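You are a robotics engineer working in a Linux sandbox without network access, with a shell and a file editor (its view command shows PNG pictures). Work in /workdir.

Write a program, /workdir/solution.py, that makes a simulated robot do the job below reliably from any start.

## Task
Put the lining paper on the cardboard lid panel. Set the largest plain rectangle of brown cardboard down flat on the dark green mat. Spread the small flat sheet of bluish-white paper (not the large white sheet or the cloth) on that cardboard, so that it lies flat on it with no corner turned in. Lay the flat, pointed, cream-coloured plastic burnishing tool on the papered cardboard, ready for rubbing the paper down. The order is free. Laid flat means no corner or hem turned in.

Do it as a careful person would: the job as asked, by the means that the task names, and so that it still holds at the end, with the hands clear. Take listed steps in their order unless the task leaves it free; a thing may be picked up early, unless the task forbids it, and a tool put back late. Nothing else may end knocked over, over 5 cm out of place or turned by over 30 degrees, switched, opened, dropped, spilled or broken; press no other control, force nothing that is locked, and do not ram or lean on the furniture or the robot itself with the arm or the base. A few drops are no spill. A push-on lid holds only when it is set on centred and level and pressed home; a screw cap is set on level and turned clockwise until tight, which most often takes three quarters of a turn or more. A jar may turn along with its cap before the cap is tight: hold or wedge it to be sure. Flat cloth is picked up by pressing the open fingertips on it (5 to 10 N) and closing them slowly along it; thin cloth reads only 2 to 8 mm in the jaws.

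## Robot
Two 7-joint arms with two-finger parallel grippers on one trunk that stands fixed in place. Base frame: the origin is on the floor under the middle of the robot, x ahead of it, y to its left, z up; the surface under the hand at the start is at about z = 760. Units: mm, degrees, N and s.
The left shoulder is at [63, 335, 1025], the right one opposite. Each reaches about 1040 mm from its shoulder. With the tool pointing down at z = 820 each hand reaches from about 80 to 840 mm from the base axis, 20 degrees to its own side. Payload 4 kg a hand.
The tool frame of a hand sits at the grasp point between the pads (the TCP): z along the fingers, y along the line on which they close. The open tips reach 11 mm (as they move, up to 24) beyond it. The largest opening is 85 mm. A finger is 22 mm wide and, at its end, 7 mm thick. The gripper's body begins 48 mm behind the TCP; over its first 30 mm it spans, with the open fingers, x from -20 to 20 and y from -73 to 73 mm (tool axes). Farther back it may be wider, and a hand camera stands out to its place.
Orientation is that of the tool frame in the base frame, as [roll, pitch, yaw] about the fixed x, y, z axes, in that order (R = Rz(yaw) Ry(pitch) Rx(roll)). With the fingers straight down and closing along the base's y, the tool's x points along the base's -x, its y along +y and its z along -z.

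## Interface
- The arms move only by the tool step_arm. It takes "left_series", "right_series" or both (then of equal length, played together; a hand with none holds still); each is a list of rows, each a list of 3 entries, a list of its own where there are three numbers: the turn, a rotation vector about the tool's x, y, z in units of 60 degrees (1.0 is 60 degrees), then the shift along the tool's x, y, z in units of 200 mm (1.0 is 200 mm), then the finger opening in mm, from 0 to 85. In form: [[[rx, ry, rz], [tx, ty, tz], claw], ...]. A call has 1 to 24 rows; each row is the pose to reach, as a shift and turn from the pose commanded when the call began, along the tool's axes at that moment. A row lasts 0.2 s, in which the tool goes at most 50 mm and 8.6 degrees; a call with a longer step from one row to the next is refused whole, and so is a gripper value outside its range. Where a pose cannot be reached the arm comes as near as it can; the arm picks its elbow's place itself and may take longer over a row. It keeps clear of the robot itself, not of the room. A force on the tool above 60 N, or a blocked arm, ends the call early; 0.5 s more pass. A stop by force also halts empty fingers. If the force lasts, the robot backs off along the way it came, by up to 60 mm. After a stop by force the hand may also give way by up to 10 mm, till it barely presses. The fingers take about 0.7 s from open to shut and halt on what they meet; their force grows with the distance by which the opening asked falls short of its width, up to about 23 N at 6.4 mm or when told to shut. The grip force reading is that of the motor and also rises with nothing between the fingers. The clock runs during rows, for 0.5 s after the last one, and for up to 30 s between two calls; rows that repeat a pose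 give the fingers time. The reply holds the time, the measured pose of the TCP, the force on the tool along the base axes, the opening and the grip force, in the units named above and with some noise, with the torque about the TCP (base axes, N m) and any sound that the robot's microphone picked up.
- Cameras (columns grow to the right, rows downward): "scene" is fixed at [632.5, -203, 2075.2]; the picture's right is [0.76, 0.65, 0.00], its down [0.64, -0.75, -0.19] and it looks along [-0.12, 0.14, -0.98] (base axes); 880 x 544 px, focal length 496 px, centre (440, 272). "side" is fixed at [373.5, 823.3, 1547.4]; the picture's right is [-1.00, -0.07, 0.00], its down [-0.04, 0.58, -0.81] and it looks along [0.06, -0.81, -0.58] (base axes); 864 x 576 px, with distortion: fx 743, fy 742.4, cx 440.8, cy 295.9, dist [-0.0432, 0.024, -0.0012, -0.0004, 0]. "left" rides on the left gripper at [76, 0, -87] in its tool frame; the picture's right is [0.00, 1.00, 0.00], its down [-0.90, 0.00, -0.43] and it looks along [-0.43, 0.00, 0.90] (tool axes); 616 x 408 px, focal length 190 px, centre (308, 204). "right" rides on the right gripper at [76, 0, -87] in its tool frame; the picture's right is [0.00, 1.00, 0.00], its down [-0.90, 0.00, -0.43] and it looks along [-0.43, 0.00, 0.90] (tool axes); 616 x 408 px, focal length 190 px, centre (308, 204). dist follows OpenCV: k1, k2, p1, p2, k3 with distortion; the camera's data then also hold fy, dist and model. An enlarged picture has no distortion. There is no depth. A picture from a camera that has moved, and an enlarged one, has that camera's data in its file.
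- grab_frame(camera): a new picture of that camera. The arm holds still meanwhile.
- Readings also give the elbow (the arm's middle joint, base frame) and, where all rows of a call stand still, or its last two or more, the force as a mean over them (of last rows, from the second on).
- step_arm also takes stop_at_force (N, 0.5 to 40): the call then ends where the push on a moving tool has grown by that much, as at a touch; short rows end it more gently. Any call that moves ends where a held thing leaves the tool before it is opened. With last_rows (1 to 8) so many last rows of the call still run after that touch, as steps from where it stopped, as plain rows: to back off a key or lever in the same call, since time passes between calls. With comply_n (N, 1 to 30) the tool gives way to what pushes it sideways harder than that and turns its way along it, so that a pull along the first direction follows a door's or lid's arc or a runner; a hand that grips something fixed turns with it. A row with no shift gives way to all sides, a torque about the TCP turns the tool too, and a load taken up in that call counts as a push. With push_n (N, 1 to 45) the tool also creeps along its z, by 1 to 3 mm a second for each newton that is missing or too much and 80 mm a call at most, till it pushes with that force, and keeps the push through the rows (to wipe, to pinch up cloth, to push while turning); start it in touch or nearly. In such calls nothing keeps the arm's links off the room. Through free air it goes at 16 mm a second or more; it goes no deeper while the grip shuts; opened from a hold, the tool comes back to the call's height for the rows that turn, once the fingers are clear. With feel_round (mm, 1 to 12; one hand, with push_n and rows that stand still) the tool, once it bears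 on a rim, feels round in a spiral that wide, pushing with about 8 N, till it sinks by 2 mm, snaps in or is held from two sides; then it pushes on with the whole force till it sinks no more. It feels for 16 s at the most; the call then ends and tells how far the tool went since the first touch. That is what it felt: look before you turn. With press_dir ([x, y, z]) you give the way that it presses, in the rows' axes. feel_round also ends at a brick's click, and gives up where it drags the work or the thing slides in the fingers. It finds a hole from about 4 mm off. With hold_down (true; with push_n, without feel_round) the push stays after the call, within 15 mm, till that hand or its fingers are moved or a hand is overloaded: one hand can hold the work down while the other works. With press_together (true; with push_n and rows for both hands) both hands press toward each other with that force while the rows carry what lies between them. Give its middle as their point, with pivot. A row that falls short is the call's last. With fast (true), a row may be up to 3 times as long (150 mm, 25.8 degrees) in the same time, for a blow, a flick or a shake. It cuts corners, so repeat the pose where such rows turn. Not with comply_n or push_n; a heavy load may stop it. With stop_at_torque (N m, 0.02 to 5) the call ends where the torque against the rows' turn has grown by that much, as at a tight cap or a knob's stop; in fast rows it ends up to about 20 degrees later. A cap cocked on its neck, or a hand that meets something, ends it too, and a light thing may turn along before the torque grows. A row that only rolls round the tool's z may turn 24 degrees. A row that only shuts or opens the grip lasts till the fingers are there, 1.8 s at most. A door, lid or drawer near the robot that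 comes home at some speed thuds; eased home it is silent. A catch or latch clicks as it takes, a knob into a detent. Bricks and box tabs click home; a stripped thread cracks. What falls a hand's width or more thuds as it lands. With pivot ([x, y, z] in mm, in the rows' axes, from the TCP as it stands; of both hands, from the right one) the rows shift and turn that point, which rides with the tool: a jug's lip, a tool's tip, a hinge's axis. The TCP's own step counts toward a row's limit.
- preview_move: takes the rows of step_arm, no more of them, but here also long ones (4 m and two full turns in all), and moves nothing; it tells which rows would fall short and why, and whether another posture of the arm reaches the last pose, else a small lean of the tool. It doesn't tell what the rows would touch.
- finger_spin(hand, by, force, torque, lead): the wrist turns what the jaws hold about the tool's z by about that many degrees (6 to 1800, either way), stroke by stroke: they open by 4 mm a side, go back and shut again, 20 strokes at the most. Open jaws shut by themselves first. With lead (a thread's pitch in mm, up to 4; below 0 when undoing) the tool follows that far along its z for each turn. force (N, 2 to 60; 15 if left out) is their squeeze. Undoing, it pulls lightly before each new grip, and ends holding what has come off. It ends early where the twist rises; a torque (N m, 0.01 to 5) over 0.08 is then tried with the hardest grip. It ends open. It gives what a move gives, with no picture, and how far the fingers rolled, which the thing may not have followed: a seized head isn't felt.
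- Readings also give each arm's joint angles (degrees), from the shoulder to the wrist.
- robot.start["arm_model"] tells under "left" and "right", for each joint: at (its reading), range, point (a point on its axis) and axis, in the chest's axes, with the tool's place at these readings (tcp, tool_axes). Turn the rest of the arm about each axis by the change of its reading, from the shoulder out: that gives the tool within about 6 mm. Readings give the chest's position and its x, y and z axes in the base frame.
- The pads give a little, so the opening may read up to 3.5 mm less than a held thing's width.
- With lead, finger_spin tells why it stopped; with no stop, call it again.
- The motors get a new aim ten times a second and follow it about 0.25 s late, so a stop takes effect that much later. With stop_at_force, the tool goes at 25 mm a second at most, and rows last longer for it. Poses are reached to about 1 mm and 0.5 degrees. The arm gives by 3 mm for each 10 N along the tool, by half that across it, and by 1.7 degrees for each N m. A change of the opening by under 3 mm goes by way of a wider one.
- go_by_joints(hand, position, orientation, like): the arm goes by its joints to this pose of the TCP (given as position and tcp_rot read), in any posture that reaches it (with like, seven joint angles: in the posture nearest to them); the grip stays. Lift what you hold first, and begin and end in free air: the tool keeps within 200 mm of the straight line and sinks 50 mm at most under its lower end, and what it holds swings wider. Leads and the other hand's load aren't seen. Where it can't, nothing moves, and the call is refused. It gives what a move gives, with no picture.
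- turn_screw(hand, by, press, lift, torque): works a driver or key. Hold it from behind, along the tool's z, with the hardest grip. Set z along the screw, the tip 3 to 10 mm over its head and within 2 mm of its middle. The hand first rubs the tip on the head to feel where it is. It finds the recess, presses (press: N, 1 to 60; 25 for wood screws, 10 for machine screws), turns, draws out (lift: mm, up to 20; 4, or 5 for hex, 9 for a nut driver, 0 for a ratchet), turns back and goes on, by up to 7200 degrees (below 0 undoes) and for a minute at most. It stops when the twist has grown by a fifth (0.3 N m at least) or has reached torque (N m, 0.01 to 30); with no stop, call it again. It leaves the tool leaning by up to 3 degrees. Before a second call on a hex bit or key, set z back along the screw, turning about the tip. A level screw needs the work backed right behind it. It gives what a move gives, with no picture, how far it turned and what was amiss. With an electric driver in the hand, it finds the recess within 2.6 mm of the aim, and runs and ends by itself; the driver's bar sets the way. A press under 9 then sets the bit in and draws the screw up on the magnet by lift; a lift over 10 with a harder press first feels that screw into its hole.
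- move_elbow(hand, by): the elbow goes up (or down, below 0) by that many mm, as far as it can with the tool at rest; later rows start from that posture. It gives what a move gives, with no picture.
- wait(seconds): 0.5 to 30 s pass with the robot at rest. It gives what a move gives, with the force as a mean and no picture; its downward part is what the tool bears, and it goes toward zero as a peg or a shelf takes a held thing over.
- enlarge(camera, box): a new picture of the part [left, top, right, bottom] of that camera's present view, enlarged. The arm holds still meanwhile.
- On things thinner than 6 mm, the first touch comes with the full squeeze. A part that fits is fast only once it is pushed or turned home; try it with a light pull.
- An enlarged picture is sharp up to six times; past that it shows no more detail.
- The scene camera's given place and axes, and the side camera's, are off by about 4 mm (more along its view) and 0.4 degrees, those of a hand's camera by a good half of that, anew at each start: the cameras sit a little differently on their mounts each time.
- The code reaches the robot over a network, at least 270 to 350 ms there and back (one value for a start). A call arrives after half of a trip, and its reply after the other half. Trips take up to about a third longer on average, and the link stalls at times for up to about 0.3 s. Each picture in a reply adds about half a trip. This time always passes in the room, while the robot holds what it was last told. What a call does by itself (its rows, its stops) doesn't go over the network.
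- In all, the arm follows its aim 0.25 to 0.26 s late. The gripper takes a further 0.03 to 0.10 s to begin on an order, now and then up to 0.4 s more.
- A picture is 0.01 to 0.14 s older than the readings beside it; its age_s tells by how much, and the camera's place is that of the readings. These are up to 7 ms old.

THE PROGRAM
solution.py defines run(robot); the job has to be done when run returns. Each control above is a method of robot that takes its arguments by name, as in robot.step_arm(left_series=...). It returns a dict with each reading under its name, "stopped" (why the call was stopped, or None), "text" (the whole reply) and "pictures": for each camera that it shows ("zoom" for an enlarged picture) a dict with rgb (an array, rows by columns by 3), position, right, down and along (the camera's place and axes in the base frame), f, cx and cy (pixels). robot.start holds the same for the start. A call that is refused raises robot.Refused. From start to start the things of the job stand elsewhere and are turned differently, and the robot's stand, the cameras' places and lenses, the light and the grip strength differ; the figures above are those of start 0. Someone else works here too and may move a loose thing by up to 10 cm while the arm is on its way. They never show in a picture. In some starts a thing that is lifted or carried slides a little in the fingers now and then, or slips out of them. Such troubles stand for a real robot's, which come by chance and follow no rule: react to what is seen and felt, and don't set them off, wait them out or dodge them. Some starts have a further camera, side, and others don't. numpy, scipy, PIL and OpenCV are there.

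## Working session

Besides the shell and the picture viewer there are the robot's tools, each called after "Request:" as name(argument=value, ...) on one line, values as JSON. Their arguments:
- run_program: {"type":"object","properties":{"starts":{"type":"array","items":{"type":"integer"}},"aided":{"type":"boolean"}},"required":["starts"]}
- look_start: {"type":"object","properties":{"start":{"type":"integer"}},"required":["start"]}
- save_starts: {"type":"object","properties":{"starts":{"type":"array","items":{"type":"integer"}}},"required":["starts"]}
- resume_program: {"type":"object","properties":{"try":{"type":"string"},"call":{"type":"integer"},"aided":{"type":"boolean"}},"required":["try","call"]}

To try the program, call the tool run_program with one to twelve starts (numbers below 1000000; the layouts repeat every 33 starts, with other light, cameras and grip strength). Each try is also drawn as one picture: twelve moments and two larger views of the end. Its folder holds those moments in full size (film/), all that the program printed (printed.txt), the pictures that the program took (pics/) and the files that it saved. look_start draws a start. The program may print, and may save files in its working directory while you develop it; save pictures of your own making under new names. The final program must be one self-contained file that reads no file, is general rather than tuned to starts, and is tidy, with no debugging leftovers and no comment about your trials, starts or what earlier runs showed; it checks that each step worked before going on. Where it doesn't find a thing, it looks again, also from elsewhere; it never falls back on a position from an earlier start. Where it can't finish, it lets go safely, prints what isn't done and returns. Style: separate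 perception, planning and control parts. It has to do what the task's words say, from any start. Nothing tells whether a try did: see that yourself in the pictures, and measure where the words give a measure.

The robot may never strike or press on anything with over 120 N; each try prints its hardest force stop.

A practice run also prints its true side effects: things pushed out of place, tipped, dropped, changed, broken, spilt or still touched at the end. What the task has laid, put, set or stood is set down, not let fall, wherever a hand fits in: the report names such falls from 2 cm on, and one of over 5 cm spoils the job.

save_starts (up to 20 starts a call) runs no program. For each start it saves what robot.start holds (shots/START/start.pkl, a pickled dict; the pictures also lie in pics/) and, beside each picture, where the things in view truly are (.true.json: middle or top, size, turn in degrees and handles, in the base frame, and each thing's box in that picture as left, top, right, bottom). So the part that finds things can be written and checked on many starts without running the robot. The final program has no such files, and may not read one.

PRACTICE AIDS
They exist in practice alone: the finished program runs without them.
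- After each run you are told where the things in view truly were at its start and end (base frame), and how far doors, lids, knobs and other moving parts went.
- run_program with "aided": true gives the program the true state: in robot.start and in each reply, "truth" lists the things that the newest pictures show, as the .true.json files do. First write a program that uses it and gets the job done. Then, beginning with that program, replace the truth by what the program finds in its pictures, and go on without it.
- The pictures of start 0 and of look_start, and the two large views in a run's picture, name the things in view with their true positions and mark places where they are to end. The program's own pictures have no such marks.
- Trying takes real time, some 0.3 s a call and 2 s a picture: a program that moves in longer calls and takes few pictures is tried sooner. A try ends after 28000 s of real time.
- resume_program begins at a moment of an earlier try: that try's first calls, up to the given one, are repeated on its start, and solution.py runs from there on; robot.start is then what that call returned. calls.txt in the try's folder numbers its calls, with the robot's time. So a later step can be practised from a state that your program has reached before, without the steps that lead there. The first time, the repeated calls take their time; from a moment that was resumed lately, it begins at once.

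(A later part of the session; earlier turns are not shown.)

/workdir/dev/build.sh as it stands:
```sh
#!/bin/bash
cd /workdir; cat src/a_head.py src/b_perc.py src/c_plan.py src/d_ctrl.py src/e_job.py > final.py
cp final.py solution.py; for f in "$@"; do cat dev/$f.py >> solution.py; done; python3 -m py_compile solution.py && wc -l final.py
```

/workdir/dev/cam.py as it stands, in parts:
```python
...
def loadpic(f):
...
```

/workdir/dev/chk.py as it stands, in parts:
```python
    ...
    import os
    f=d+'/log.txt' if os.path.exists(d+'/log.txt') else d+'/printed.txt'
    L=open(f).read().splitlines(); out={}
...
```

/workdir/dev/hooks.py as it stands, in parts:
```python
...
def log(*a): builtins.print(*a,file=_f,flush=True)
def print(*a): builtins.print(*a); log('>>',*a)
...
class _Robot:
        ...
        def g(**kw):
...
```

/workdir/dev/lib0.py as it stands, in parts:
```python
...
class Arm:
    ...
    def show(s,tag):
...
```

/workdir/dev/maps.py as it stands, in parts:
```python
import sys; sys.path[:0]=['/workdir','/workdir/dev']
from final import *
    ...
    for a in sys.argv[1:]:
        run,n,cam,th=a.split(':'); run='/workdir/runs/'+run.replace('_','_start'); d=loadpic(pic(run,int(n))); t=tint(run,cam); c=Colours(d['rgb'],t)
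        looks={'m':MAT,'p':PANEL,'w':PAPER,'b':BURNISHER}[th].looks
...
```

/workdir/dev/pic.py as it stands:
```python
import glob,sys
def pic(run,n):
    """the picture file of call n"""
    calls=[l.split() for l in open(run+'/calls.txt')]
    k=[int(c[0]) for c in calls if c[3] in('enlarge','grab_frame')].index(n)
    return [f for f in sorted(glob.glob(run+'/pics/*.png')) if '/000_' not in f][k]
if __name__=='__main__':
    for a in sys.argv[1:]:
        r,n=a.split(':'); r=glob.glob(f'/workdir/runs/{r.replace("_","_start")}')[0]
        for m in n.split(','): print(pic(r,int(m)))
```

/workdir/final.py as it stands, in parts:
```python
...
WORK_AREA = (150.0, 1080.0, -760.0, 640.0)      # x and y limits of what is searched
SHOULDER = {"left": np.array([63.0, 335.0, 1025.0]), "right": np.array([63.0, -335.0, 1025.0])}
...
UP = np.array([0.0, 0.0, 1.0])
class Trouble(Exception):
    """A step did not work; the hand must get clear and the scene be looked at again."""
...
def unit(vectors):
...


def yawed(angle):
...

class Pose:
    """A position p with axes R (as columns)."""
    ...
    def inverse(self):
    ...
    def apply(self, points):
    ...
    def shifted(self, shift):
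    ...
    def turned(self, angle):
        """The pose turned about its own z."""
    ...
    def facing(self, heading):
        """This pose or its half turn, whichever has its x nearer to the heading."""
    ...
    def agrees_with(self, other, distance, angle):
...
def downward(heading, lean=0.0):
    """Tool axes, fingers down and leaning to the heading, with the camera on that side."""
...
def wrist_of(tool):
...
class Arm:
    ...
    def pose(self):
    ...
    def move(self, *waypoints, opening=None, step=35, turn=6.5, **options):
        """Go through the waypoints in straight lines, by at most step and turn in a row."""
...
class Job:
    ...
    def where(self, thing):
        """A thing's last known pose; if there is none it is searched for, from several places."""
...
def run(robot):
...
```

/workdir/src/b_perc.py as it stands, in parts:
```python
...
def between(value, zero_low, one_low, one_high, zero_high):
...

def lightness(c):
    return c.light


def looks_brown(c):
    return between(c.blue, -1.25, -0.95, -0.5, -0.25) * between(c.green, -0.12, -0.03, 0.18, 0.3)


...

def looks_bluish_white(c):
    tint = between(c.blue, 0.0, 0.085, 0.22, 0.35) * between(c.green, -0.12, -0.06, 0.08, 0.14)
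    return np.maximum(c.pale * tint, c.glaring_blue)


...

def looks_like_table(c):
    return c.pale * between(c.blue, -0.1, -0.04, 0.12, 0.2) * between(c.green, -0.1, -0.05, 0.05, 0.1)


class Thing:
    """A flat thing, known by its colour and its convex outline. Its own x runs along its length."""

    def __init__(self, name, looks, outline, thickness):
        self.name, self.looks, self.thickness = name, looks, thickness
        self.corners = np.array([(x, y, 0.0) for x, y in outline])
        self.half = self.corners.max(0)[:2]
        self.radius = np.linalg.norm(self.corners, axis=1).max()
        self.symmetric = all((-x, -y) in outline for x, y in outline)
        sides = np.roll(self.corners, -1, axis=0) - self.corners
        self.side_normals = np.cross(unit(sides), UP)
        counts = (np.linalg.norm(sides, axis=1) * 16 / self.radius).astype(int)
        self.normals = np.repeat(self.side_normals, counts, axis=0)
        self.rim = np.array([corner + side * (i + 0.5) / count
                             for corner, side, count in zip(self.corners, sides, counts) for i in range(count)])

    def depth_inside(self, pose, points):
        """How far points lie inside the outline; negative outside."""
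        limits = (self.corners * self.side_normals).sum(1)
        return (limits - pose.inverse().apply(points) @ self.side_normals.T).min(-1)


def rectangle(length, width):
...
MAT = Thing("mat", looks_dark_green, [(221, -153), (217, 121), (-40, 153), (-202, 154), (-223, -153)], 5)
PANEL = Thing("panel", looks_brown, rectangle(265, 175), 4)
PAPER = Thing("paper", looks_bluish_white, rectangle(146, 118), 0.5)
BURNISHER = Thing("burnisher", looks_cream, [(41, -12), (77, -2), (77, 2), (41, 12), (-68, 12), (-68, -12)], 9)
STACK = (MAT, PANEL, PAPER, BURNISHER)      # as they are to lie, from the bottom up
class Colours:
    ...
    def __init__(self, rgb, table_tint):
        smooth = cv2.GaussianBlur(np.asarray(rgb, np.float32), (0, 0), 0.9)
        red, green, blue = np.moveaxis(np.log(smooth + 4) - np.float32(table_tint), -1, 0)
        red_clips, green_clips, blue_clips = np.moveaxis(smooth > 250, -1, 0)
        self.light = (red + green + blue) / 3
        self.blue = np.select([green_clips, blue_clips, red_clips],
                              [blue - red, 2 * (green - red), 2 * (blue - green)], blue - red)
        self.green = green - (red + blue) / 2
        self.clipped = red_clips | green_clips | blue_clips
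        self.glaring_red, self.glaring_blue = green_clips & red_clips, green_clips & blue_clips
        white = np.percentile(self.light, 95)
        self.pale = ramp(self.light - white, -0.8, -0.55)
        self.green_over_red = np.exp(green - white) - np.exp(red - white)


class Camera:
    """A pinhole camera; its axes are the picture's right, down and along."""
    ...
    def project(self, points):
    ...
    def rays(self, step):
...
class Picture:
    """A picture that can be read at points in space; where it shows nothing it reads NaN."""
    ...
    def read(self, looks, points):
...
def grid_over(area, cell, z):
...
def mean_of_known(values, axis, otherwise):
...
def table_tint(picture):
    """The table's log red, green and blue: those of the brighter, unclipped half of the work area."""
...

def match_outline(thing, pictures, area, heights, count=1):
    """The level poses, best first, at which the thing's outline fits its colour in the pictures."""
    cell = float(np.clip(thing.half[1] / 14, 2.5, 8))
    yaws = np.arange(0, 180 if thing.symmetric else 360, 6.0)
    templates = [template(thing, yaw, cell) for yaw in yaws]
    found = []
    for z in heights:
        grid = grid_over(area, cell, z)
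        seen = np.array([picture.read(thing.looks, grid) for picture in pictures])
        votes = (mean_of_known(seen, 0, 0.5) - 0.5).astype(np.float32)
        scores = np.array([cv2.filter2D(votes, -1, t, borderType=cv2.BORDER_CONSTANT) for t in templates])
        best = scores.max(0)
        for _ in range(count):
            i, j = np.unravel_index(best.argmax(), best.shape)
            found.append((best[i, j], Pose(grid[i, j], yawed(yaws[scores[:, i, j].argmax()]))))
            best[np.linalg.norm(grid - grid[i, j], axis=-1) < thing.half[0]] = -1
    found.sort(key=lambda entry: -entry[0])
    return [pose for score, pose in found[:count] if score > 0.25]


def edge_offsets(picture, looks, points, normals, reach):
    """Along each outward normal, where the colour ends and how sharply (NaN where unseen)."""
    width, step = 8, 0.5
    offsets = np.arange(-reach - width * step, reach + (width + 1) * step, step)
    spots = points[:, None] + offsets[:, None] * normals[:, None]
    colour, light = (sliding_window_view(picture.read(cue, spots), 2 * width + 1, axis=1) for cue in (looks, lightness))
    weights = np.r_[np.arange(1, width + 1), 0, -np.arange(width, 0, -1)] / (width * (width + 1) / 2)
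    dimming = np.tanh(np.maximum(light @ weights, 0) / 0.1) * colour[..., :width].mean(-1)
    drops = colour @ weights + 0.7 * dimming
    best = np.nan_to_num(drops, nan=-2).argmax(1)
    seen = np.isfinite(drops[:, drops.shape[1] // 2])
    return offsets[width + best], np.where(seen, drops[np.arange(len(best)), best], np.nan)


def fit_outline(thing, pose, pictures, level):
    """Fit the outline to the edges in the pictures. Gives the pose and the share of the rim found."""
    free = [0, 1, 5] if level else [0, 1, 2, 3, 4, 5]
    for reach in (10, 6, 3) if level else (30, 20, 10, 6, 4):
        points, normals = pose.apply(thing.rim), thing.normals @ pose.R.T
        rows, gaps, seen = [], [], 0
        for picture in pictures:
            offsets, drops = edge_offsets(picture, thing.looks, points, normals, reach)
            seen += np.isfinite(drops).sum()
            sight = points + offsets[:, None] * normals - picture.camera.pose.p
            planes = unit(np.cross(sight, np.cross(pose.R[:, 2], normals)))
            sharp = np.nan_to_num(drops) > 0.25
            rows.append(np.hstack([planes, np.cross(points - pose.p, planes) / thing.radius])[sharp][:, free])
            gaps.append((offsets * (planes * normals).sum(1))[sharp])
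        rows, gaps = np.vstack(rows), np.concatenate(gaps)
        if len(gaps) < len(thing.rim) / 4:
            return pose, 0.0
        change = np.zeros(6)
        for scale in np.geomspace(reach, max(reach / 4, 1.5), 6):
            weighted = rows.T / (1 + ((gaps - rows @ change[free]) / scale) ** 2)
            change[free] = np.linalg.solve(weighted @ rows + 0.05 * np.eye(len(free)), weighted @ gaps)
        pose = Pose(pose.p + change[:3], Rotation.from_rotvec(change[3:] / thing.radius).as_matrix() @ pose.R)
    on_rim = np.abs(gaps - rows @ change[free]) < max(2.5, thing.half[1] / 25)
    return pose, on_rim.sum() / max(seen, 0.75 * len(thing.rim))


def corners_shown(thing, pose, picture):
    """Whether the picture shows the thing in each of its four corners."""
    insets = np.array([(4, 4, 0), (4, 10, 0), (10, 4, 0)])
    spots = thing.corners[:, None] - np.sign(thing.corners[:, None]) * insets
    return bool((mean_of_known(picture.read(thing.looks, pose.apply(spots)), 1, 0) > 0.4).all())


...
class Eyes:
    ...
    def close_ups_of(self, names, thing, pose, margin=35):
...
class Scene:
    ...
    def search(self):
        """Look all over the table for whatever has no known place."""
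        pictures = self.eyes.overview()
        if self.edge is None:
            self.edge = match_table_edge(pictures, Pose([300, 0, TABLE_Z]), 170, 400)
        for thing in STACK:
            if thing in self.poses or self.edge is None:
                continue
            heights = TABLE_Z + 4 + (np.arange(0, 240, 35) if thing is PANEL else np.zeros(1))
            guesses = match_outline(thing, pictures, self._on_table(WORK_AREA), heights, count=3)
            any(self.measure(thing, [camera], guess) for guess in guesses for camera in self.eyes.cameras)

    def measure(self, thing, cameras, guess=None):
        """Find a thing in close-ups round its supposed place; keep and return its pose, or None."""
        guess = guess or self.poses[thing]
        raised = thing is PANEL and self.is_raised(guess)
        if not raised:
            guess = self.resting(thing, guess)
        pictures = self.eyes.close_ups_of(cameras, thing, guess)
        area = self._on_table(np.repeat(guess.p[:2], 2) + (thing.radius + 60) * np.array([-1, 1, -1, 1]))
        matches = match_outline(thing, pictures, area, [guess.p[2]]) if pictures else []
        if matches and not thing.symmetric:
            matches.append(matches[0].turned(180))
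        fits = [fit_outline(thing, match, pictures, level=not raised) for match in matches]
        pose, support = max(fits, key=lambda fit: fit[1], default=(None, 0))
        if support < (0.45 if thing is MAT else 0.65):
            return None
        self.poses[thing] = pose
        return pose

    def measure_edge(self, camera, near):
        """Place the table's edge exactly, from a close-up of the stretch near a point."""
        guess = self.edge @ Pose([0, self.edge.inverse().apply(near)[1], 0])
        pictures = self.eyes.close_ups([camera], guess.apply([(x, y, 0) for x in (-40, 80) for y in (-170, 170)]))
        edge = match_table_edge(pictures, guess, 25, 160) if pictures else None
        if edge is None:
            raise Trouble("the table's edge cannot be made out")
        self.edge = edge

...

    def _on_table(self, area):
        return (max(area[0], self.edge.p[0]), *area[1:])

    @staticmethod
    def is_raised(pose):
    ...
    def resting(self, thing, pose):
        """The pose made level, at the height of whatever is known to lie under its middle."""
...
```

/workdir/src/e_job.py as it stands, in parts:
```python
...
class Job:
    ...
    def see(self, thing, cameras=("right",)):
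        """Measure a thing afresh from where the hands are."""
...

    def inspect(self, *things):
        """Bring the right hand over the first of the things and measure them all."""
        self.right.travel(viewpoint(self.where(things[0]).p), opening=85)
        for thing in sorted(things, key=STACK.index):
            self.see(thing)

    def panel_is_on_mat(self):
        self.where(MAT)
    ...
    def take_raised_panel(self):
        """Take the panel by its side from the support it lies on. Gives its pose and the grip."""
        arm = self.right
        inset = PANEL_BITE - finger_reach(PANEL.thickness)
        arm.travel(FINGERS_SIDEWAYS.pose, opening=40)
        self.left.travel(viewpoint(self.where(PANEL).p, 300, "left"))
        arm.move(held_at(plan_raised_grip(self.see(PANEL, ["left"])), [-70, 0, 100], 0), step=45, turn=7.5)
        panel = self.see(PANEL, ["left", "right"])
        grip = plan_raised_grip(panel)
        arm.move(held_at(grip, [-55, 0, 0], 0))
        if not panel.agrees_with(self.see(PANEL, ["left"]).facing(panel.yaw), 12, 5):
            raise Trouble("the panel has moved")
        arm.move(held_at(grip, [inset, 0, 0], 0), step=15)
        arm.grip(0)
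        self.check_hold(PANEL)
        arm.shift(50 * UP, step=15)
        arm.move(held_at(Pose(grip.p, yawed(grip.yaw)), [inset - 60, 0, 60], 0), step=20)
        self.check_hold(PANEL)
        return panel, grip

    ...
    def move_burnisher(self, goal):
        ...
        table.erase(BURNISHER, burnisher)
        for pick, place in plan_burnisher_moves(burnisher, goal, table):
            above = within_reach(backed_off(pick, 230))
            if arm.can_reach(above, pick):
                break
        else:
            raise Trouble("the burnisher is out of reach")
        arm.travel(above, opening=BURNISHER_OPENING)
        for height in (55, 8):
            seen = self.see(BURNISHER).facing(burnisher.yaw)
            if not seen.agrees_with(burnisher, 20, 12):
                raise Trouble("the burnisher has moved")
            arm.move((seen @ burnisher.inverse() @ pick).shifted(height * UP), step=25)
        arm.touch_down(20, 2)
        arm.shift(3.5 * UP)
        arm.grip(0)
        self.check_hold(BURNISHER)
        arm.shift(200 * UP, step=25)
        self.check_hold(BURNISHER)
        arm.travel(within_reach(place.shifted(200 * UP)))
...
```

View /tmp/m.png

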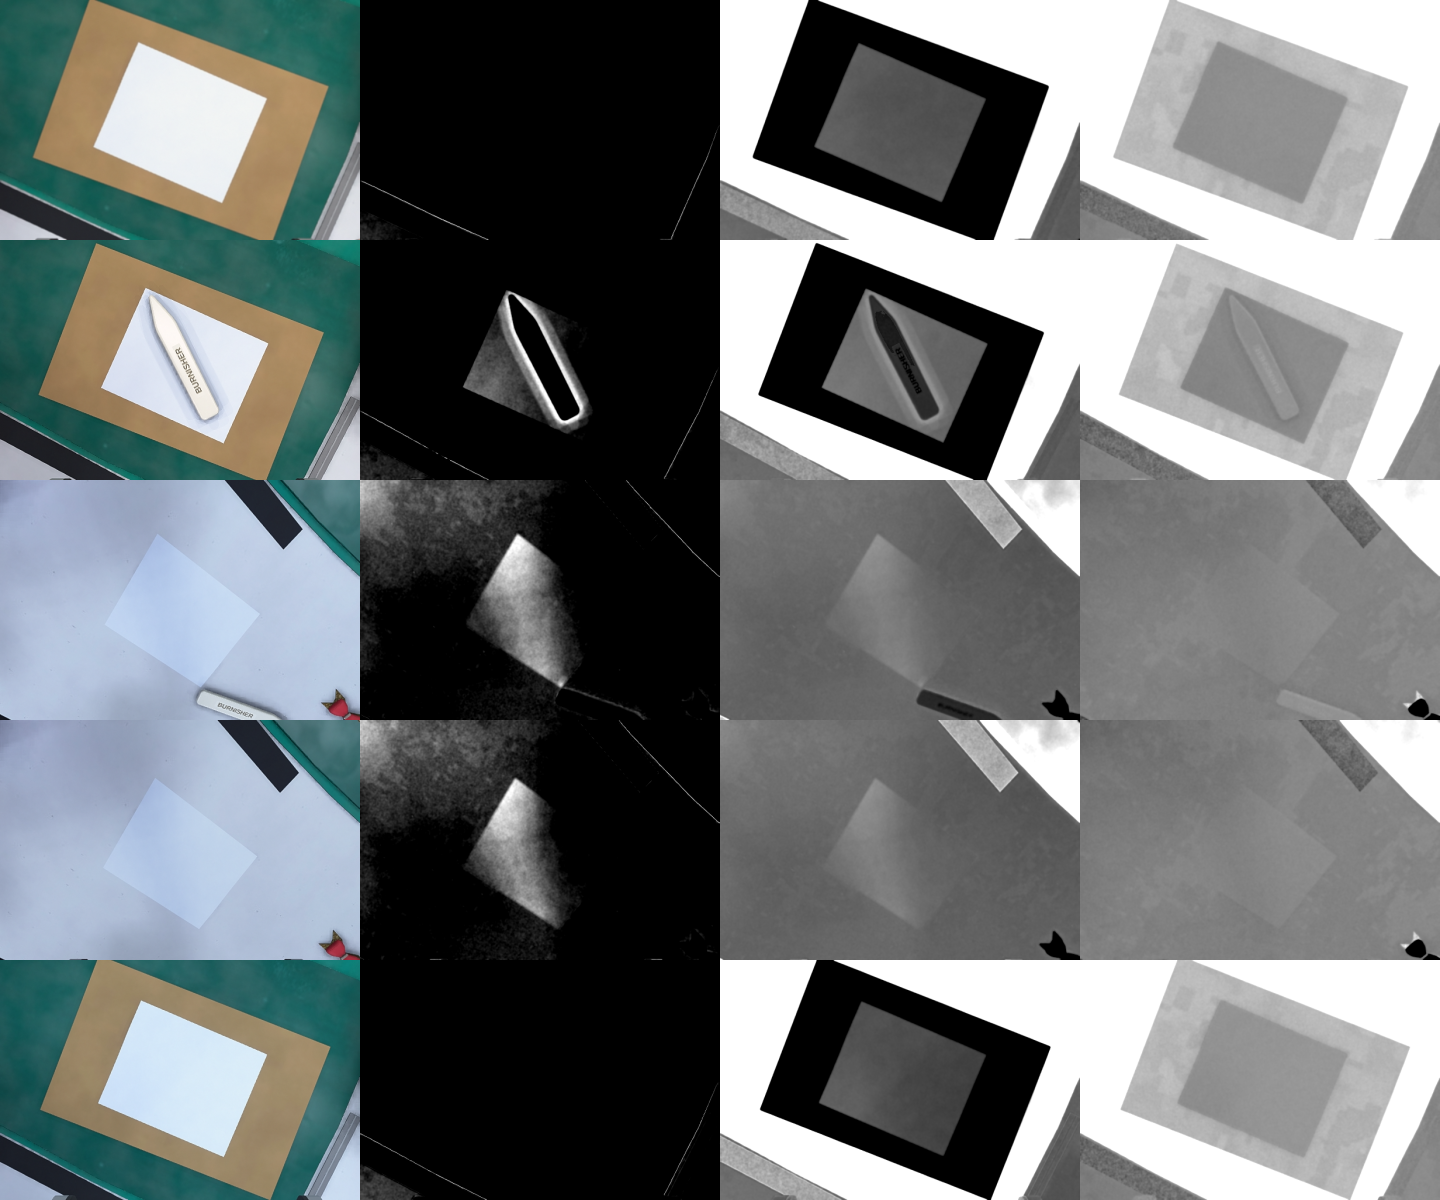

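```bash
cd /workdir && cp -r src /tmp/src_014 && python3 - <<'E'
p='src/b_perc.py'; s=open(p).read()
a=s.index('def lightness'); b=s.index('def looks_brown')
s=s[:a]+s[b:]
a=s.index('def looks_bluish_white'); b=s.index('def looks_like_table')
s=s[:a]+'''def looks_white(c):
    tint = between(c.blue, -0.22, -0.12, 0.25, 0.38) * between(c.green, -0.12, -0.06, 0.1, 0.16)
    return np.maximum(c.pale * tint, c.glaring)


def looks_cream(c):
    tint = between(c.blue, -0.42, -0.3, -0.05, 0.03) * between(c.green, -0.06, -0.02, 0.1, 0.16)
    return np.maximum(c.pale * tint, c.glaring)


def lightness(c):
    return c.light


def creaminess(c):
    return c.light / 3 - c.blue * 2 / 3


'''+s[b:]
s=s.replace('''    """A flat thing, known by its colour and its convex outline. Its own x runs along its length."""

    def __init__(self, name, looks, outline, thickness):
        self.name, self.looks, self.thickness = name, looks, thickness
''','''    """A flat thing, known by its colour and its convex outline. Its own x runs along its length.

    A pale thing's colour is too near the table's to tell them apart in uneven light;
    its accent is the quality in which it exceeds the table right beside it.
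    """

    def __init__(self, name, looks, outline, thickness, accent=None):
        self.name, self.looks, self.thickness, self.accent = name, looks, thickness, accent
''')
s=s.replace('looks_bluish_white, rectangle(146, 118), 0.5)','looks_white, rectangle(146, 118), 0.5, lightness)')
s=s.replace('''BURNISHER = Thing("burnisher", looks_cream, [(41, -12), (77, -2), (77, 2), (41, 12), (-68, 12), (-68, -12)], 9)''','''BURNISHER = Thing("burnisher", looks_cream, [(41, -12), (77, -2), (77, 2), (41, 12), (-68, 12), (-68, -12)], 9,
                  creaminess)''')
s=s.replace("        self.glaring_red, self.glaring_blue = green_clips & red_clips, green_clips & blue_clips\n","        self.glaring = red_clips & green_clips & blue_clips\n")
s=s.replace('''def match_outline(''','''def votes_for(thing, picture, grid, cell):
    """How much each cell speaks for the thing, from -0.5 to 0.5."""
    colour = picture.read(thing.looks, grid)
    if thing.accent is None:
        return colour - 0.5
    accent, weights = picture.read(thing.accent, grid), np.nan_to_num(picture.read(looks_white, grid))
    total, weight = (ndimage.gaussian_filter(np.nan_to_num(a), 22 / cell) for a in (accent * weights, weights))
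    excess = accent - total / np.maximum(weight, 1e-6)
    return np.minimum(np.tanh(excess / 0.025) / 2, colour - 0.5)


def match_outline(''')
s=s.replace('''        seen = np.array([picture.read(thing.looks, grid) for picture in pictures])
        votes = (mean_of_known(seen, 0, 0.5) - 0.5).astype(np.float32)
''','''        seen = np.array([votes_for(thing, picture, grid, cell) for picture in pictures])
        votes = mean_of_known(seen, 0, 0).astype(np.float32)
''')
a=s.index('def edge_offsets'); b=s.index('def fit_outline')
s=s[:a]+'''def edge_offsets(picture, thing, points, normals, reach):
    """Along each outward normal, where the thing ends and how sharply (NaN where unseen)."""
    width, step = 8, 0.5
    offsets = np.arange(-reach - width * step, reach + (width + 1) * step, step)
    spots = points[:, None] + offsets[:, None] * normals[:, None]
    weights = np.r_[np.arange(1, width + 1), 0, -np.arange(width, 0, -1)] / (width * (width + 1) / 2)
    colour = sliding_window_view(picture.read(thing.looks, spots), len(weights), axis=1)
    drops = colour @ weights
    if thing.accent:
        accent = sliding_window_view(picture.read(thing.accent, spots), len(weights), axis=1)
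        drops = np.maximum(drops, np.tanh(accent @ weights / 0.12) * colour[..., :width].mean(-1))
    best = np.nan_to_num(drops, nan=-2).argmax(1)
    seen = np.isfinite(drops[:, drops.shape[1] // 2])
    return offsets[width + best], np.where(seen, drops[np.arange(len(best)), best], np.nan)


'''+s[b:]
s=s.replace("edge_offsets(picture, thing.looks,","edge_offsets(picture, thing,").replace("max(seen, 0.75 * len(thing.rim))","max(seen, 0.85 * len(thing.rim))")
open(p,'w').write(s)
E
cat > dev/replay.py <<'E'
"""replay the close-up measurements of recorded runs with the present perception"""
import sys,re,types,glob,json; sys.path[:0]=['/workdir','/workdir/dev']
from final import *
from cam import loadpic
from pic import pic
np.set_printoptions(precision=1,suppress=True,linewidth=170)
TH={t.name:t for t in STACK}
num=lambda s:np.array([float(x) for x in s.replace(',',' ').split()])
def cases(run):
    arms={}; out=[]; mount=Pose([76,0,-87],np.array([[0,1,0],[-.9,0,-.43],[-.43,0,.9]]).T)
    for h in('left','right'):
        c=Camera(loadpic(f'{run}/pics/000_{h}.png')).pose; p=Pose(c.p+[-76,0,-87],downward(0))
        p=c@mount.inverse()
        arms[h]=types.SimpleNamespace(hand=h,pose=p,opening=85,joint_points=[SHOULDER[h],SHOULDER[h]+[30,0,415],wrist_of(p),p.p])
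    A0=list(arms.values())
    for l in open(run+'/log.txt'):
        m=re.match(r'(\d+) ([lr]) .*p=\[(.*?)\] rot=\[(.*?)\] w=(\S+).*el=\[(.*?)\]',l)
        if m:
            h={'l':'left','r':'right'}[m[2]]; p=Pose(num(m[3]),Rotation.from_euler('xyz',num(m[4]),degrees=True).as_matrix())
            arms[h]=types.SimpleNamespace(hand=h,pose=p,opening=float(m[5]),joint_points=[SHOULDER[h],num(m[6]),wrist_of(p),p.p])
        m=re.match(r" +(\d+) SEE (\w+) (\[.*?\]) sup=(\[.*?\]) (?:\[(.*?)\] yaw=(\S+))?",l)
        if m: out.append(dict(n=int(m[1]),th=TH[m[2]],cams=eval(m[3]),sup=max(eval(m[4]),default=0),pose=Pose(num(m[5]),yawed(float(m[6]))) if m[5] else None,arms=list(arms.values())))
    return A0,out
def main(run,names):
    A0,C=cases(run); tints={n:table_tint(Picture(n,loadpic(f'{run}/pics/000_{n}.png'),(0,0,0),A0)) for n in('left','right','scene')}
    calls={int(l.split()[0]):l.split()[3] for l in open(run+'/calls.txt')}; o={k:[] for k in names}; last=None
    for c in C:
        th=c['th']
        if c['n']==last or calls[c['n']]!='enlarge' or len(c['cams'])>1: continue
        last=c['n']
        if th.name not in names: continue
        d=loadpic(pic(run,c['n'])); P=Picture(c['cams'][0],d,tints[c['cams'][0]],c['arms'])
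        if c['pose']: g=c['pose'].p
        else:
            r=P.camera.rays(4); r=r[r.shape[0]//2,r.shape[1]//2]; g=P.camera.pose.p+r*(766-P.camera.pose.p[2])/r[2]
        area=np.repeat(g[:2],2)+(th.radius+60)*np.array([-1,1,-1,1])
        ms=match_outline(th,[P],area,[g[2]])
        if ms and not th.symmetric: ms.append(ms[0].turned(180))
        p,s=max([fit_outline(th,m,[P],not(th is PANEL and g[2]>790)) for m in ms],key=lambda f:f[1],default=(None,0))
        e=f"/{np.linalg.norm(p.p-g):.0f}" if c['pose'] and p else ''
        if c['pose'] is None: o[th.name].append(f"(#{c['n']} {s:.2f}"+(f" {p.p[:2].round()}" if s>.5 else '')+")")
        else: o[th.name].append((f"#{c['n']}!" if s<.8 or e not in('/0','/1') else '')+f"{s:.2f}"+(e if e not in('/0','/1') else ''))
    for k in names: print(run[-11:],k[:3],*o[k],flush=True)
if __name__=='__main__':
    for r in sys.argv[2:]: main(r,sys.argv[1].split(','))
E
dev/build.sh hooks; (python3 dev/replay.py paper,burnisher runs/014_start3* runs/013_start14 > /tmp/a.txt & python3 dev/replay.py paper,burnisher runs/014_start4* runs/013_start26 > /tmp/b.txt; wait; cat /tmp/a.txt /tmp/b.txt)
```

```text
1180 final.py
014_start33 pap 1.00 1.00 #60!0.74 1.00 1.00
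014_start33 bur 1.00 (#49 0.00) (#50 0.00) 1.00 1.00 1.00 #98!0.80 1.00
014_start34 pap 1.00 1.00 #61!0.74 1.00 1.00
014_start34 bur 1.00 (#51 0.00) 1.00 1.00 1.00 #98!0.80 1.00
014_start35 pap 1.00 1.00 #60!0.75/6 (#88 1.00 [ 754. -102.]) (#95 1.00 [ 754. -102.]) (#96 1.00 [ 755. -111.]) 0.95 1.00
014_start35 bur 1.00 #51!0.80 (#98 0.00) #99!1.00/2 1.00 1.00 #109!0.83/15 1.00
014_start36 pap 1.00 1.00 0.97 1.00 1.00
014_start36 bur 1.00 (#51 0.00) 0.95 1.00 1.00 #99!0.83/14 1.00
014_start37 pap 1.00 1.00 #61!0.73 1.00 1.00
014_start37 bur 1.00 (#51 0.00) #52!0.95/3 1.00 1.00 0.83 1.00
014_start38 pap 1.00 1.00 #61!0.69/10 1.00 1.00
014_start38 bur 1.00 (#51 0.47) 1.00 1.00 1.00 #98!0.80 1.00
014_start39 pap 1.00 1.00 #60!0.74/7 1.00 (#112 1.00 [759. -58.]) 1.00
014_start39 bur 1.00 #51!0.78/12 1.00 1.00 #98!0.80 (#120 0.00) (#121 0.00) #122!0.46/39
013_start14 pap 1.00 1.00 #60!0.74/7 1.00 1.00
013_start14 bur 1.00 0.85 1.00 1.00 #98!0.80/15 0.98
014_start40 pap (#8 1.00 [456. -47.]) (#9 1.00 [456. -45.]) (#10 1.00 [459. -54.]) (#11 0.00) (#12 0.00) (#13 0.00) (#50 0.00) 1.00 (#54 1.00 [464. -51.]) (#63 1.00 [464. -50.]) 1.00 (#68 1.00 [464. -50.]) 1.00 1.00 (#114 1.00 [464. -50.]) (#123 1.00 [464. -50.]) (#124 1.00 [460. -44.]) (#125 0.87 [459. -54.]) (#126 0.00) (#127 0.00) (#128 0.32) (#133 1.00 [464. -50.]) 1.00 1.00 #153!0.74 (#182 1.00 [766. -60.]) 1.00 (#215 1.00 [767. -60.]) (#222 0.00) (#223 0.48) (#224 0.00) (#229 0.00) (#230 0.49) (#231 0.00) (#232 1.00 [767. -60.]) (#233 1.00 [762. -61.]) (#234 1.00 [761. -65.]) (#239 0.00) 1.00
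014_start40 bur 1.00 #65!0.78/19 #78!0.74/19 #88!0.74/19 1.00 1.00 #98!0.80 1.00 1.00 1.00 (#190 0.00) 1.00 1.00 1.00 #201!0.80 1.00
014_start41 pap 1.00 1.00 #60!0.75 1.00 1.00
014_start41 bur 1.00 1.00 1.00 1.00 #98!0.80 1.00
014_start42 pap 1.00 1.00 #60!0.75 1.00 1.00
014_start42 bur 1.00 #51!0.80 1.00 1.00 #98!0.80 1.00
014_start43 pap 1.00 1.00 #59!0.73 1.00 1.00
014_start43 bur 1.00 1.00 1.00 1.00 #97!0.76 1.00
014_start44 pap 1.00 1.00 #60!0.75/8 1.00 1.00
014_start44 bur 1.00 0.93 1.00 1.00 #98!0.80 1.00
013_start26 pap 0.83 0.84 1.00 #94!0.75/6 1.00 1.00
013_start26 bur 1.00 1.00 1.00 1.00 0.83 1.00 (#84 0.00) 1.00 1.00 1.00 #131!0.80 1.00
```

```bash
cd /workdir && grep -E "burnisher" runs/014_start36/log.txt | tail -19 | sed -E 's/ q=.*el=[^]]*\]//' | tr -s ' ' | cut -c1-170
```

```text
 52 SEE burnisher ['left'] sup=[0.77, 1.0] [ 375.1 -352.5 764.5] yaw=-33.5 tilt=0.0 
 91 SEE burnisher ['right'] sup=[1.0, 0.68] [ 376.4 -338. 764.5] yaw=-32.8 tilt=0.0 
96 r move_burnisher/travel t=209 p=[ 458.6 -393.5 990.7] rot=[-180. -26. 147.] w=50.4 gf=0.1 F=[-0.1, 0.1, 0.3]
 97 SEE burnisher ['right'] sup=[1.0, 0.76] [ 378.2 -337.1 764.5] yaw=-32.8 tilt=0.0 
98 r lay_burnisher_on_paper/move_burnisher t=212 p=[ 378.9 -338.4 837.7] rot=[-180. -25. 147.] w=50.1 gf=0.0 F=[-0.8, -0.4, 0.7]
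 99 SEE burnisher ['right'] sup=[0.8, 0.78] [ 366.7 -329.6 764.5] yaw=147.3 tilt=0.0 
100 r lay_burnisher_on_paper/move_burnisher t=214 p=[ 367.9 -329.8 791.1] rot=[180. -25. 147.] w=50.1 gf=0.0 F=[0.3, 0.5, -0.2]
101 r move_burnisher/touch_down t=216 p=[ 367.1 -330.1 783.6] rot=[180. -25. 147.] w=50.3 gf=0.2 F=[0.7, 1.1, 1.2] STOP stopped in row 7 (right hand): the force on the to
102 r move_burnisher/shift t=218 p=[ 367.1 -330.2 786.7] rot=[180. -25. 147.] w=50.3 gf=0.1 F=[-0.3, -0.1, -0.1]
103 r move_burnisher/grip t=219 p=[ 367. -330.2 786.6] rot=[180. -25. 147.] w=22.9 gf=40.7 F=[-0.5, -1.5, 0.5]
104 r move_burnisher/shift t=223 p=[ 368.5 -332.3 985.9] rot=[180. -25. 147.] w=22.9 gf=40.3 F=[0.2, 0.1, -0.5]
105 r move_burnisher/travel t=228 p=[787.6 -72.5 995.7] rot=[-180. -25. 45.] w=22.9 gf=41.2 F=[0.1, 0.4, 0.1]
106 r lay_burnisher_on_paper/move_burnisher t=231 p=[803.7 -75.6 813.7] rot=[-180. -25. 44.] w=22.9 gf=41.2 F=[0.1, 0.6, -0.6]
107 r move_burnisher/touch_down t=234 p=[803.4 -74.5 796.4] rot=[-180. -25. 44.] w=22.9 gf=41.0 F=[0.3, 0.0, 1.9] STOP stopped in row 13 (right hand): the force on the to
108 r move_burnisher/shift t=236 p=[803.4 -74.6 796.5] rot=[180. -25. 44.] w=22.9 gf=41.0 F=[0.3, 1.2, 0.9]
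109 r move_burnisher/grip t=237 p=[802.9 -74.9 795.6] rot=[180. -25. 44.] w=45.2 gf=0.1 F=[0.2, -0.7, -1.0]
110 r lay_burnisher_on_paper/move_burnisher t=240 p=[788.7 -79.8 997.6] rot=[180. -25. 44.] w=45.2 gf=0.1 F=[1.2, 0.6, -0.5]
 114 SEE burnisher ['right'] sup=[1.0, 0.76] [791. -84.1 774. ] yaw=-134.4 tilt=0.0 
>> Done: the panel is on the mat, the paper on the panel and the burnisher on the paper.
```

```bash
cd /workdir && cat > dev/show.py <<'E'
import sys; sys.path[:0]=['/workdir','/workdir/dev']
from replay import *
out=[]
for a in sys.argv[1:]:
    run,n=a.split(':'); run='/workdir/runs/'+run.replace('_','_start'); n=int(n)
    A0,C=cases(run); c=[c for c in C if c['n']==n][0]; cam=c['cams'][-1]; th=c['th']
    t=table_tint(Picture(cam,loadpic(f'{run}/pics/000_{cam}.png'),(0,0,0),A0)); d=loadpic(pic(run,n)); P=Picture(cam,d,t,c['arms'])
    if c['pose']: g=c['pose'].p
    else:
        r=P.camera.rays(4); r=r[r.shape[0]//2,r.shape[1]//2]; g=P.camera.pose.p+r*(766-P.camera.pose.p[2])/r[2]
    area=np.repeat(g[:2],2)+(th.radius+60)*np.array([-1,1,-1,1]); ms=match_outline(th,[P],area,[g[2]])
    if ms and not th.symmetric: ms.append(ms[0].turned(180))
    p,s=max([fit_outline(th,m,[P],not(th is PANEL and g[2]>790)) for m in ms],key=lambda f:f[1],default=(None,0))
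    im=d['rgb'][:,:,::-1].copy(); im[P.hidden]=im[P.hidden]//2+[0,0,80]
    for q,col in((c['pose'],(0,255,0)),(p,(0,0,255))):
        if q: cv2.polylines(im,[np.clip(P.camera.project(q.apply(th.corners)),-5000,5000).astype(np.int32)],True,col,1)
    v=votes_for(th,P,grid_over(area,2.5,g[2]),2.5); v=np.repeat(((np.nan_to_num(v)+.5)*255).clip(0,255).astype(np.uint8)[::-1,::-1,None],3,2)
    out.append(np.hstack([cv2.resize(im,(480,320),interpolation=cv2.INTER_AREA),cv2.resize(v,(320,320))])); print(a,cam,c['pose'] and c['pose'].p,p and p.p,round(s,2))
if len(out)%2: out.append(out[0]*0)
cv2.imwrite('/tmp/m.png',np.vstack([np.hstack(out[i:i+2]) for i in range(0,len(out),2)]))
E
python3 dev/show.py 014_38:61 014_44:60 014_33:60 014_39:122 014_36:99 014_40:65
```

```text
014_38:61 right [265.5 257.7 760.2] [275.8 257.9 760.2] 0.69
014_44:60 right [217.6 260.2 760.2] [225.2 260.2 760.2] 0.75
014_33:60 right [218.7 258.5 760.2] [218.4 258.6 760.2] 0.74
014_39:122 right [749.2 -69.7 774. ] [739.2 -31.6 774. ] 0.46
014_36:99 right [ 366.7 -329.6  764.5] [ 378.8 -337.4  764.5] 0.83
014_40:65 right [ 407.2 -176.8  764.5] [ 411.8 -195.1  764.5] 0.78
```

View /tmp/m.png

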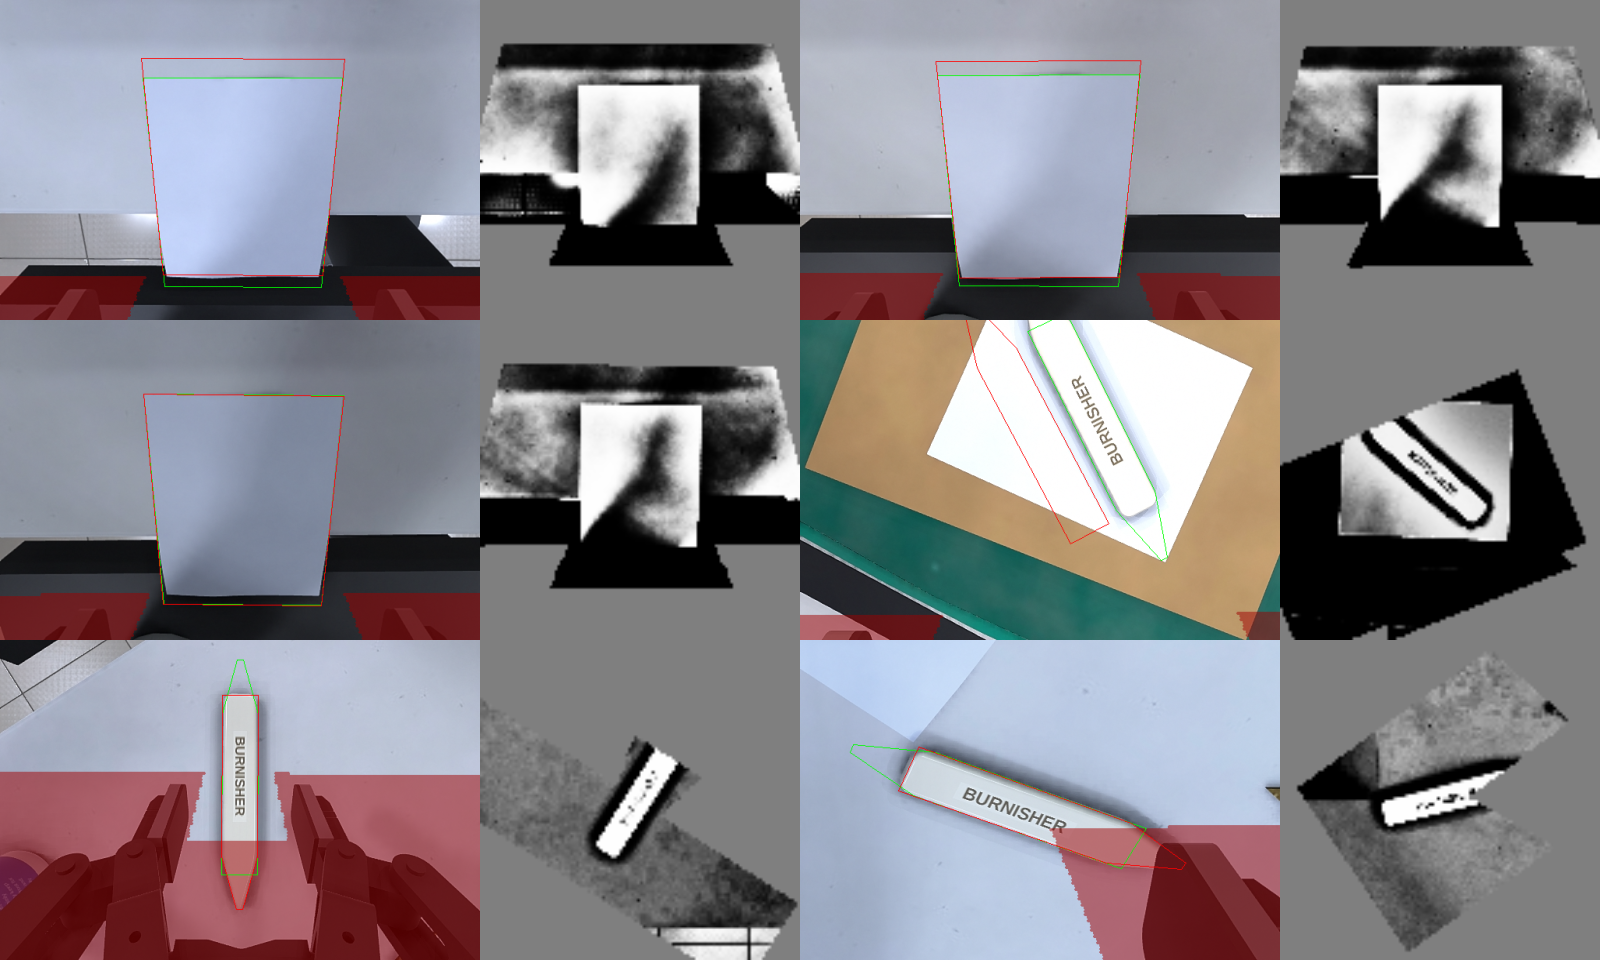

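```bash
cd /workdir && python3 - <<'E'
p='src/b_perc.py'; s=open(p).read()
a=s.index('def fit_outline'); b=s.index('def corners_shown')
s=s[:a]+'''def fit_outline(thing, pose, pictures, level, edge):
    """Fit the outline to the edges in the pictures. Gives the pose and the share of the rim found.

    What hangs out over the table's edge may droop and is left out.
    """
    free = [0, 1, 5] if level else [0, 1, 2, 3, 4, 5]
    borne = edge.inverse().apply(pose.apply(thing.rim))[:, 0] > 0
    for reach in (10, 6, 3) if level else (30, 20, 10, 6, 4):
        points, normals = pose.apply(thing.rim[borne]), thing.normals[borne] @ pose.R.T
        rows, gaps, seen = [], [], 0
        for picture in pictures:
            offsets, drops = edge_offsets(picture, thing, points, normals, reach)
            seen += np.isfinite(drops).sum()
            sight = points + offsets[:, None] * normals - picture.camera.pose.p
            planes = unit(np.cross(sight, np.cross(pose.R[:, 2], normals)))
            sharp = np.nan_to_num(drops) > 0.25
            rows.append(np.hstack([planes, np.cross(points - pose.p, planes) / thing.radius])[sharp][:, free])
            gaps.append((offsets * (planes * normals).sum(1))[sharp])
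        rows, gaps = np.vstack(rows), np.concatenate(gaps)
        if len(gaps) < len(thing.rim) / 4:
            return pose, 0.0
        change = np.zeros(6)
        for scale in np.geomspace(reach, max(reach / 4, 1.5), 6):
            weighted = rows.T / (1 + ((gaps - rows @ change[free]) / scale) ** 2)
            change[free] = np.linalg.solve(weighted @ rows + 0.05 * np.eye(len(free)), weighted @ gaps)
        pose = Pose(pose.p + change[:3], Rotation.from_rotvec(change[3:] / thing.radius).as_matrix() @ pose.R)
    on_rim = np.abs(gaps - rows @ change[free]) < max(2.5, thing.half[1] / 25)
    return pose, on_rim.sum() / max(seen, 0.85 * borne.sum(), 0.6 * len(borne))


def locate(thing, guess, pictures, level, edge):
    """The best fit of the outline in the neighbourhood of a guess, and the share of the rim found."""
    area = np.repeat(guess.p[:2], 2) + (thing.radius + 60) * np.array([-1, 1, -1, 1])
    starts = [guess] + match_outline(thing, pictures, area, [guess.p[2]], count=2)
    if not thing.symmetric:
        starts += [start.turned(180) for start in starts]
    return max((fit_outline(thing, start, pictures, level, edge) for start in starts), key=lambda fit: fit[1])


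'''+s[b:]
a=s.index('        guess = guess or self.poses[thing]'); b=s.index('    def measure_edge')
s=s[:a]+'''        guess = guess or self.poses[thing]
        level = not (thing is PANEL and self.is_raised(guess))
        for _ in range(2):
            guess = self.resting(thing, guess) if level else guess
            pictures = self.eyes.close_ups_of(cameras, thing, guess)
            if not pictures:
                return None
            pose, support = locate(thing, guess, pictures, level, self.edge)
            found = support >= (0.45 if thing is MAT else 0.7)
            if support < 0.3 or (found and guess.agrees_with(pose.facing(guess.yaw), 25, 15)):
                break
            guess = pose
        if found:
            self.poses[thing] = pose
        return pose if found else None

'''+s[b:]
s=s.replace("guesses = match_outline(thing, pictures, self._on_table(WORK_AREA), heights, count=3)","guesses = match_outline(thing, pictures, (self.edge.p[0], *WORK_AREA[1:]), heights, count=3)")
s=s.replace('''    def _on_table(self, area):
        return (max(area[0], self.edge.p[0]), *area[1:])

''','')
open(p,'w').write(s)
p='src/e_job.py'; s=open(p).read()
s=s.replace('''        for height in (55, 8):
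            seen = self.see(BURNISHER).facing(burnisher.yaw)
            if not seen.agrees_with(burnisher, 20, 12):
                raise Trouble("the burnisher has moved")
            arm.move((seen @ burnisher.inverse() @ pick).shifted(height * UP), step=25)
''','''        for height in (55, 8):
            self.check_unmoved(BURNISHER, ["right"], 9)
            arm.move(pick.shifted(height * UP), step=25)
''')
s=s.replace('''        if not panel.agrees_with(self.see(PANEL, ["left"]).facing(panel.yaw), 12, 5):
            raise Trouble("the panel has moved")
''','''        self.check_unmoved(PANEL, ["left"], 12)
''')
s=s.replace('''    def inspect(self, *things):''','''    def check_unmoved(self, thing, cameras, tolerance):
        known = self.where(thing)
        if not known.agrees_with(self.see(thing, cameras).facing(known.yaw), tolerance, 6):
            raise Trouble(f"the {thing.name} has moved")
        self.scene.poses[thing] = known

    def inspect(self, *things):''')
open(p,'w').write(s)
for p in('dev/replay.py','dev/show.py'):
    s=open(p).read()
    a=s.index('ms=match_outline'); b=s.index('default=(None,0))')+len('default=(None,0))')
    s=s[:a]+"p,s=locate(th,Pose(g+[4,-3,0],yawed(c['pose'].yaw+2) if c['pose'] else np.eye(3)),[P],not(th is PANEL and g[2]>790),edge_of(run))"+s[b:]
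    if 'replay' in p: s=s.replace("def main(","def edge_of(run):\n    m=re.search(r'EDGE.*-> \\[ *(\\S+)',open(run+'/log.txt').read()); return Pose([float(m[1]),0,760])\ndef main(")
    open(p,'w').write(s)
E
dev/build.sh hooks; (python3 dev/replay.py paper,burnisher,panel,mat runs/014_start3[3-9] > /tmp/a.txt & python3 dev/replay.py paper,burnisher,panel,mat runs/014_start4* runs/013_start26 > /tmp/b.txt; wait; cat /tmp/a.txt /tmp/b.txt | sort -k2,2 -s | sed 's/_start/_/; s/1\.00/1/g'| cut -c1-420)
```

```text
1193 final.py
014_33 bur 1 (#49 0.00) (#50 0.00) 1 1 1 #98!0.80 1
014_34 bur 1 (#51 0.00) 1 1 1 #98!0.80 1
014_35 bur 1 #51!0.80 (#98 0.00) #99!1/2 1 1 #109!0.83/15 1
014_36 bur 1 (#51 0.00) 0.97 1 1 #99!0.83/14 1
014_37 bur 1 (#51 0.00) #52!0.95/2 1 1 0.83 1
014_38 bur 1 (#51 0.47) 1 1 1 #98!0.80 1
014_39 bur 1 #51!0.78/12 1 1 #98!0.80 (#120 0.00) (#121 0.00) #122!0.75
014_40 bur 1 #65!0.78/19 #78!0.72/20 #88!0.74/19 1 1 #98!0.80 1 1 1 (#190 0.00) 1 1 1 0.83 1
014_41 bur 1 1 1 1 0.83 1
014_42 bur 1 #51!0.80 1 1 #98!0.80 1
014_43 bur 1 1 1 1 #97!0.76 1
014_44 bur 1 0.93 1 1 #98!0.80 1
013_26 bur 1 1 1 1 0.83 1 (#84 0.00) 1 1 1 #131!0.80 1
014_33 mat #4!0.42 #10!0.81/2 #38!0.85/3
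014_34 mat (#4 0.34) (#5 0.00) #6!0.71/2 #12!0.76 #40!0.81/3
014_35 mat (#4 0.38) (#5 0.38) #6!0.77/3 #12!0.66/2 #40!0.72/3 #93!0.54/3
014_36 mat (#4 0.35) (#5 0.00) #6!0.73/2 #12!0.78/3 #40!0.71/4
014_37 mat (#4 0.36) (#5 0.00) #6!0.70/7 #12!0.74/2 #40!0.73/6
014_38 mat (#4 0.31) (#5 0.00) #6!0.69/5 #12!0.79/2 #40!0.77/2
014_39 mat (#4 0.00) (#5 0.00) #6!0.71 #12!0.76/3 #40!0.72/5 #117!0.61/4
014_40 mat (#4 0.00) (#5 0.00) #6!0.76 #17!0.81/3 #45!0.81/2 (#59 0.00) #60!0.75/4 (#73 0.00) #74!0.74/9 (#119 0.00) #120!0.75/2 #187!0.74/3 #220!0.68/4
014_41 mat (#4 0.00) (#5 0.00) #6!0.83/5 #12!0.78/3 #40!0.77/4
014_42 mat (#4 0.00) (#5 0.00) #6!0.69/7 #12!0.76 #40!0.75/4
014_43 mat (#4 0.34) (#5 0.00) #6!0.64/2 #12!0.77/2 #39!0.88/3
014_44 mat (#4 0.00) (#5 0.00) #6!0.71/3 #12!0.65 #40!0.55/5
013_26 mat (#4 0.00) (#5 0.00) #6!0.70/7 #12!0.66 #40!0.68/5
014_33 pan #5!0.74/6 1 1 1 0.98 1 1
014_34 pan #7!0.59/6 1 1 1 0.88 1 1
014_35 pan #7!0.83/6 1 1 1 1 1 1 1
014_36 pan #7!0.59/4 1 1 1 0.89 1 1
014_37 pan #7!0.62/6 0.99 0.99 1 0.93 1 1
014_38 pan #7!0.59/7 0.99 0.99 1 #76!0.77 1 1
014_39 pan #7!0.70/6 1 1 1 1 1 1 1
014_40 pan #7!0.73/3 1 1 1 (#61 0.42) 1 (#75 0.42) 1 (#121 0.44) 1 1 1 1 1 1
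014_41 pan #7!0.74/3 0.99 0.99 1 1 1 1
014_42 pan #7!0.64/6 0.99 0.99 1 1 1 1
014_43 pan #7!0.83/7 0.99 0.99 1 1 1 1
014_44 pan #7!0.67/7 1 1 1 1 1 1
013_26 pan #7!0.73/6 1 1 1 1 1 1
014_33 pap 1 1 1 1 1
014_34 pap 1 1 1 1 1
014_35 pap 1 1 0.95 (#88 1 [ 754. -102.]) (#95 1 [ 754. -102.]) (#96 1 [ 755. -111.]) 0.95 1
014_36 pap 1 1 0.97 1 1
014_37 pap 1 1 0.95 1 1
014_38 pap 1 1 0.93 1 1
014_39 pap 1 1 0.97 1 (#112 1 [759. -58.]) 1
014_40 pap (#8 1 [456. -47.]) (#9 1 [456. -45.]) (#10 1 [459. -54.]) (#11 0.00) (#12 0.00) (#13 0.22) (#50 0.00) 1 (#54 1 [464. -51.]) (#63 1 [464. -50.]) 1 (#68 1 [464. -50.]) 1 1 (#114 1 [464. -50.]) (#123 1 [464. -50.]) (#124 1 [460. -44.]) (#125 0.87 [459. -54.]) (#126 0.00) (#127 0.00) (#128 0.44) (#133 1 [464. -50.]) 1 1 0.98 (#182 1 [766. -60.]) 1 (#215 1 [767. -60.]) (#222 0.00) (#223 0.49) (#224 0.00) (#229 
014_41 pap 1 1 0.98 1 1
014_42 pap 1 1 0.98 1 1
014_43 pap 1 1 1 1 1
014_44 pap 1 1 0.95 1 1
013_26 pap 0.83 0.84 1 0.97 1 1
```

```bash
cd /workdir && python3 - <<'E'
p='src/e_job.py'; s=open(p).read()
s=s.replace('''        for thing in sorted(things, key=STACK.index):
            self.see(thing)
''','''        for thing in sorted(things, key=STACK.index):
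            if not any(self.scene.measure(thing, [camera]) for camera in self.scene.eyes.cameras):
                raise Trouble(f"the {thing.name} is not seen where it should be")
''')
open(p,'w').write(s)
E
dev/build.sh hooks
```

```text
1194 final.py
```

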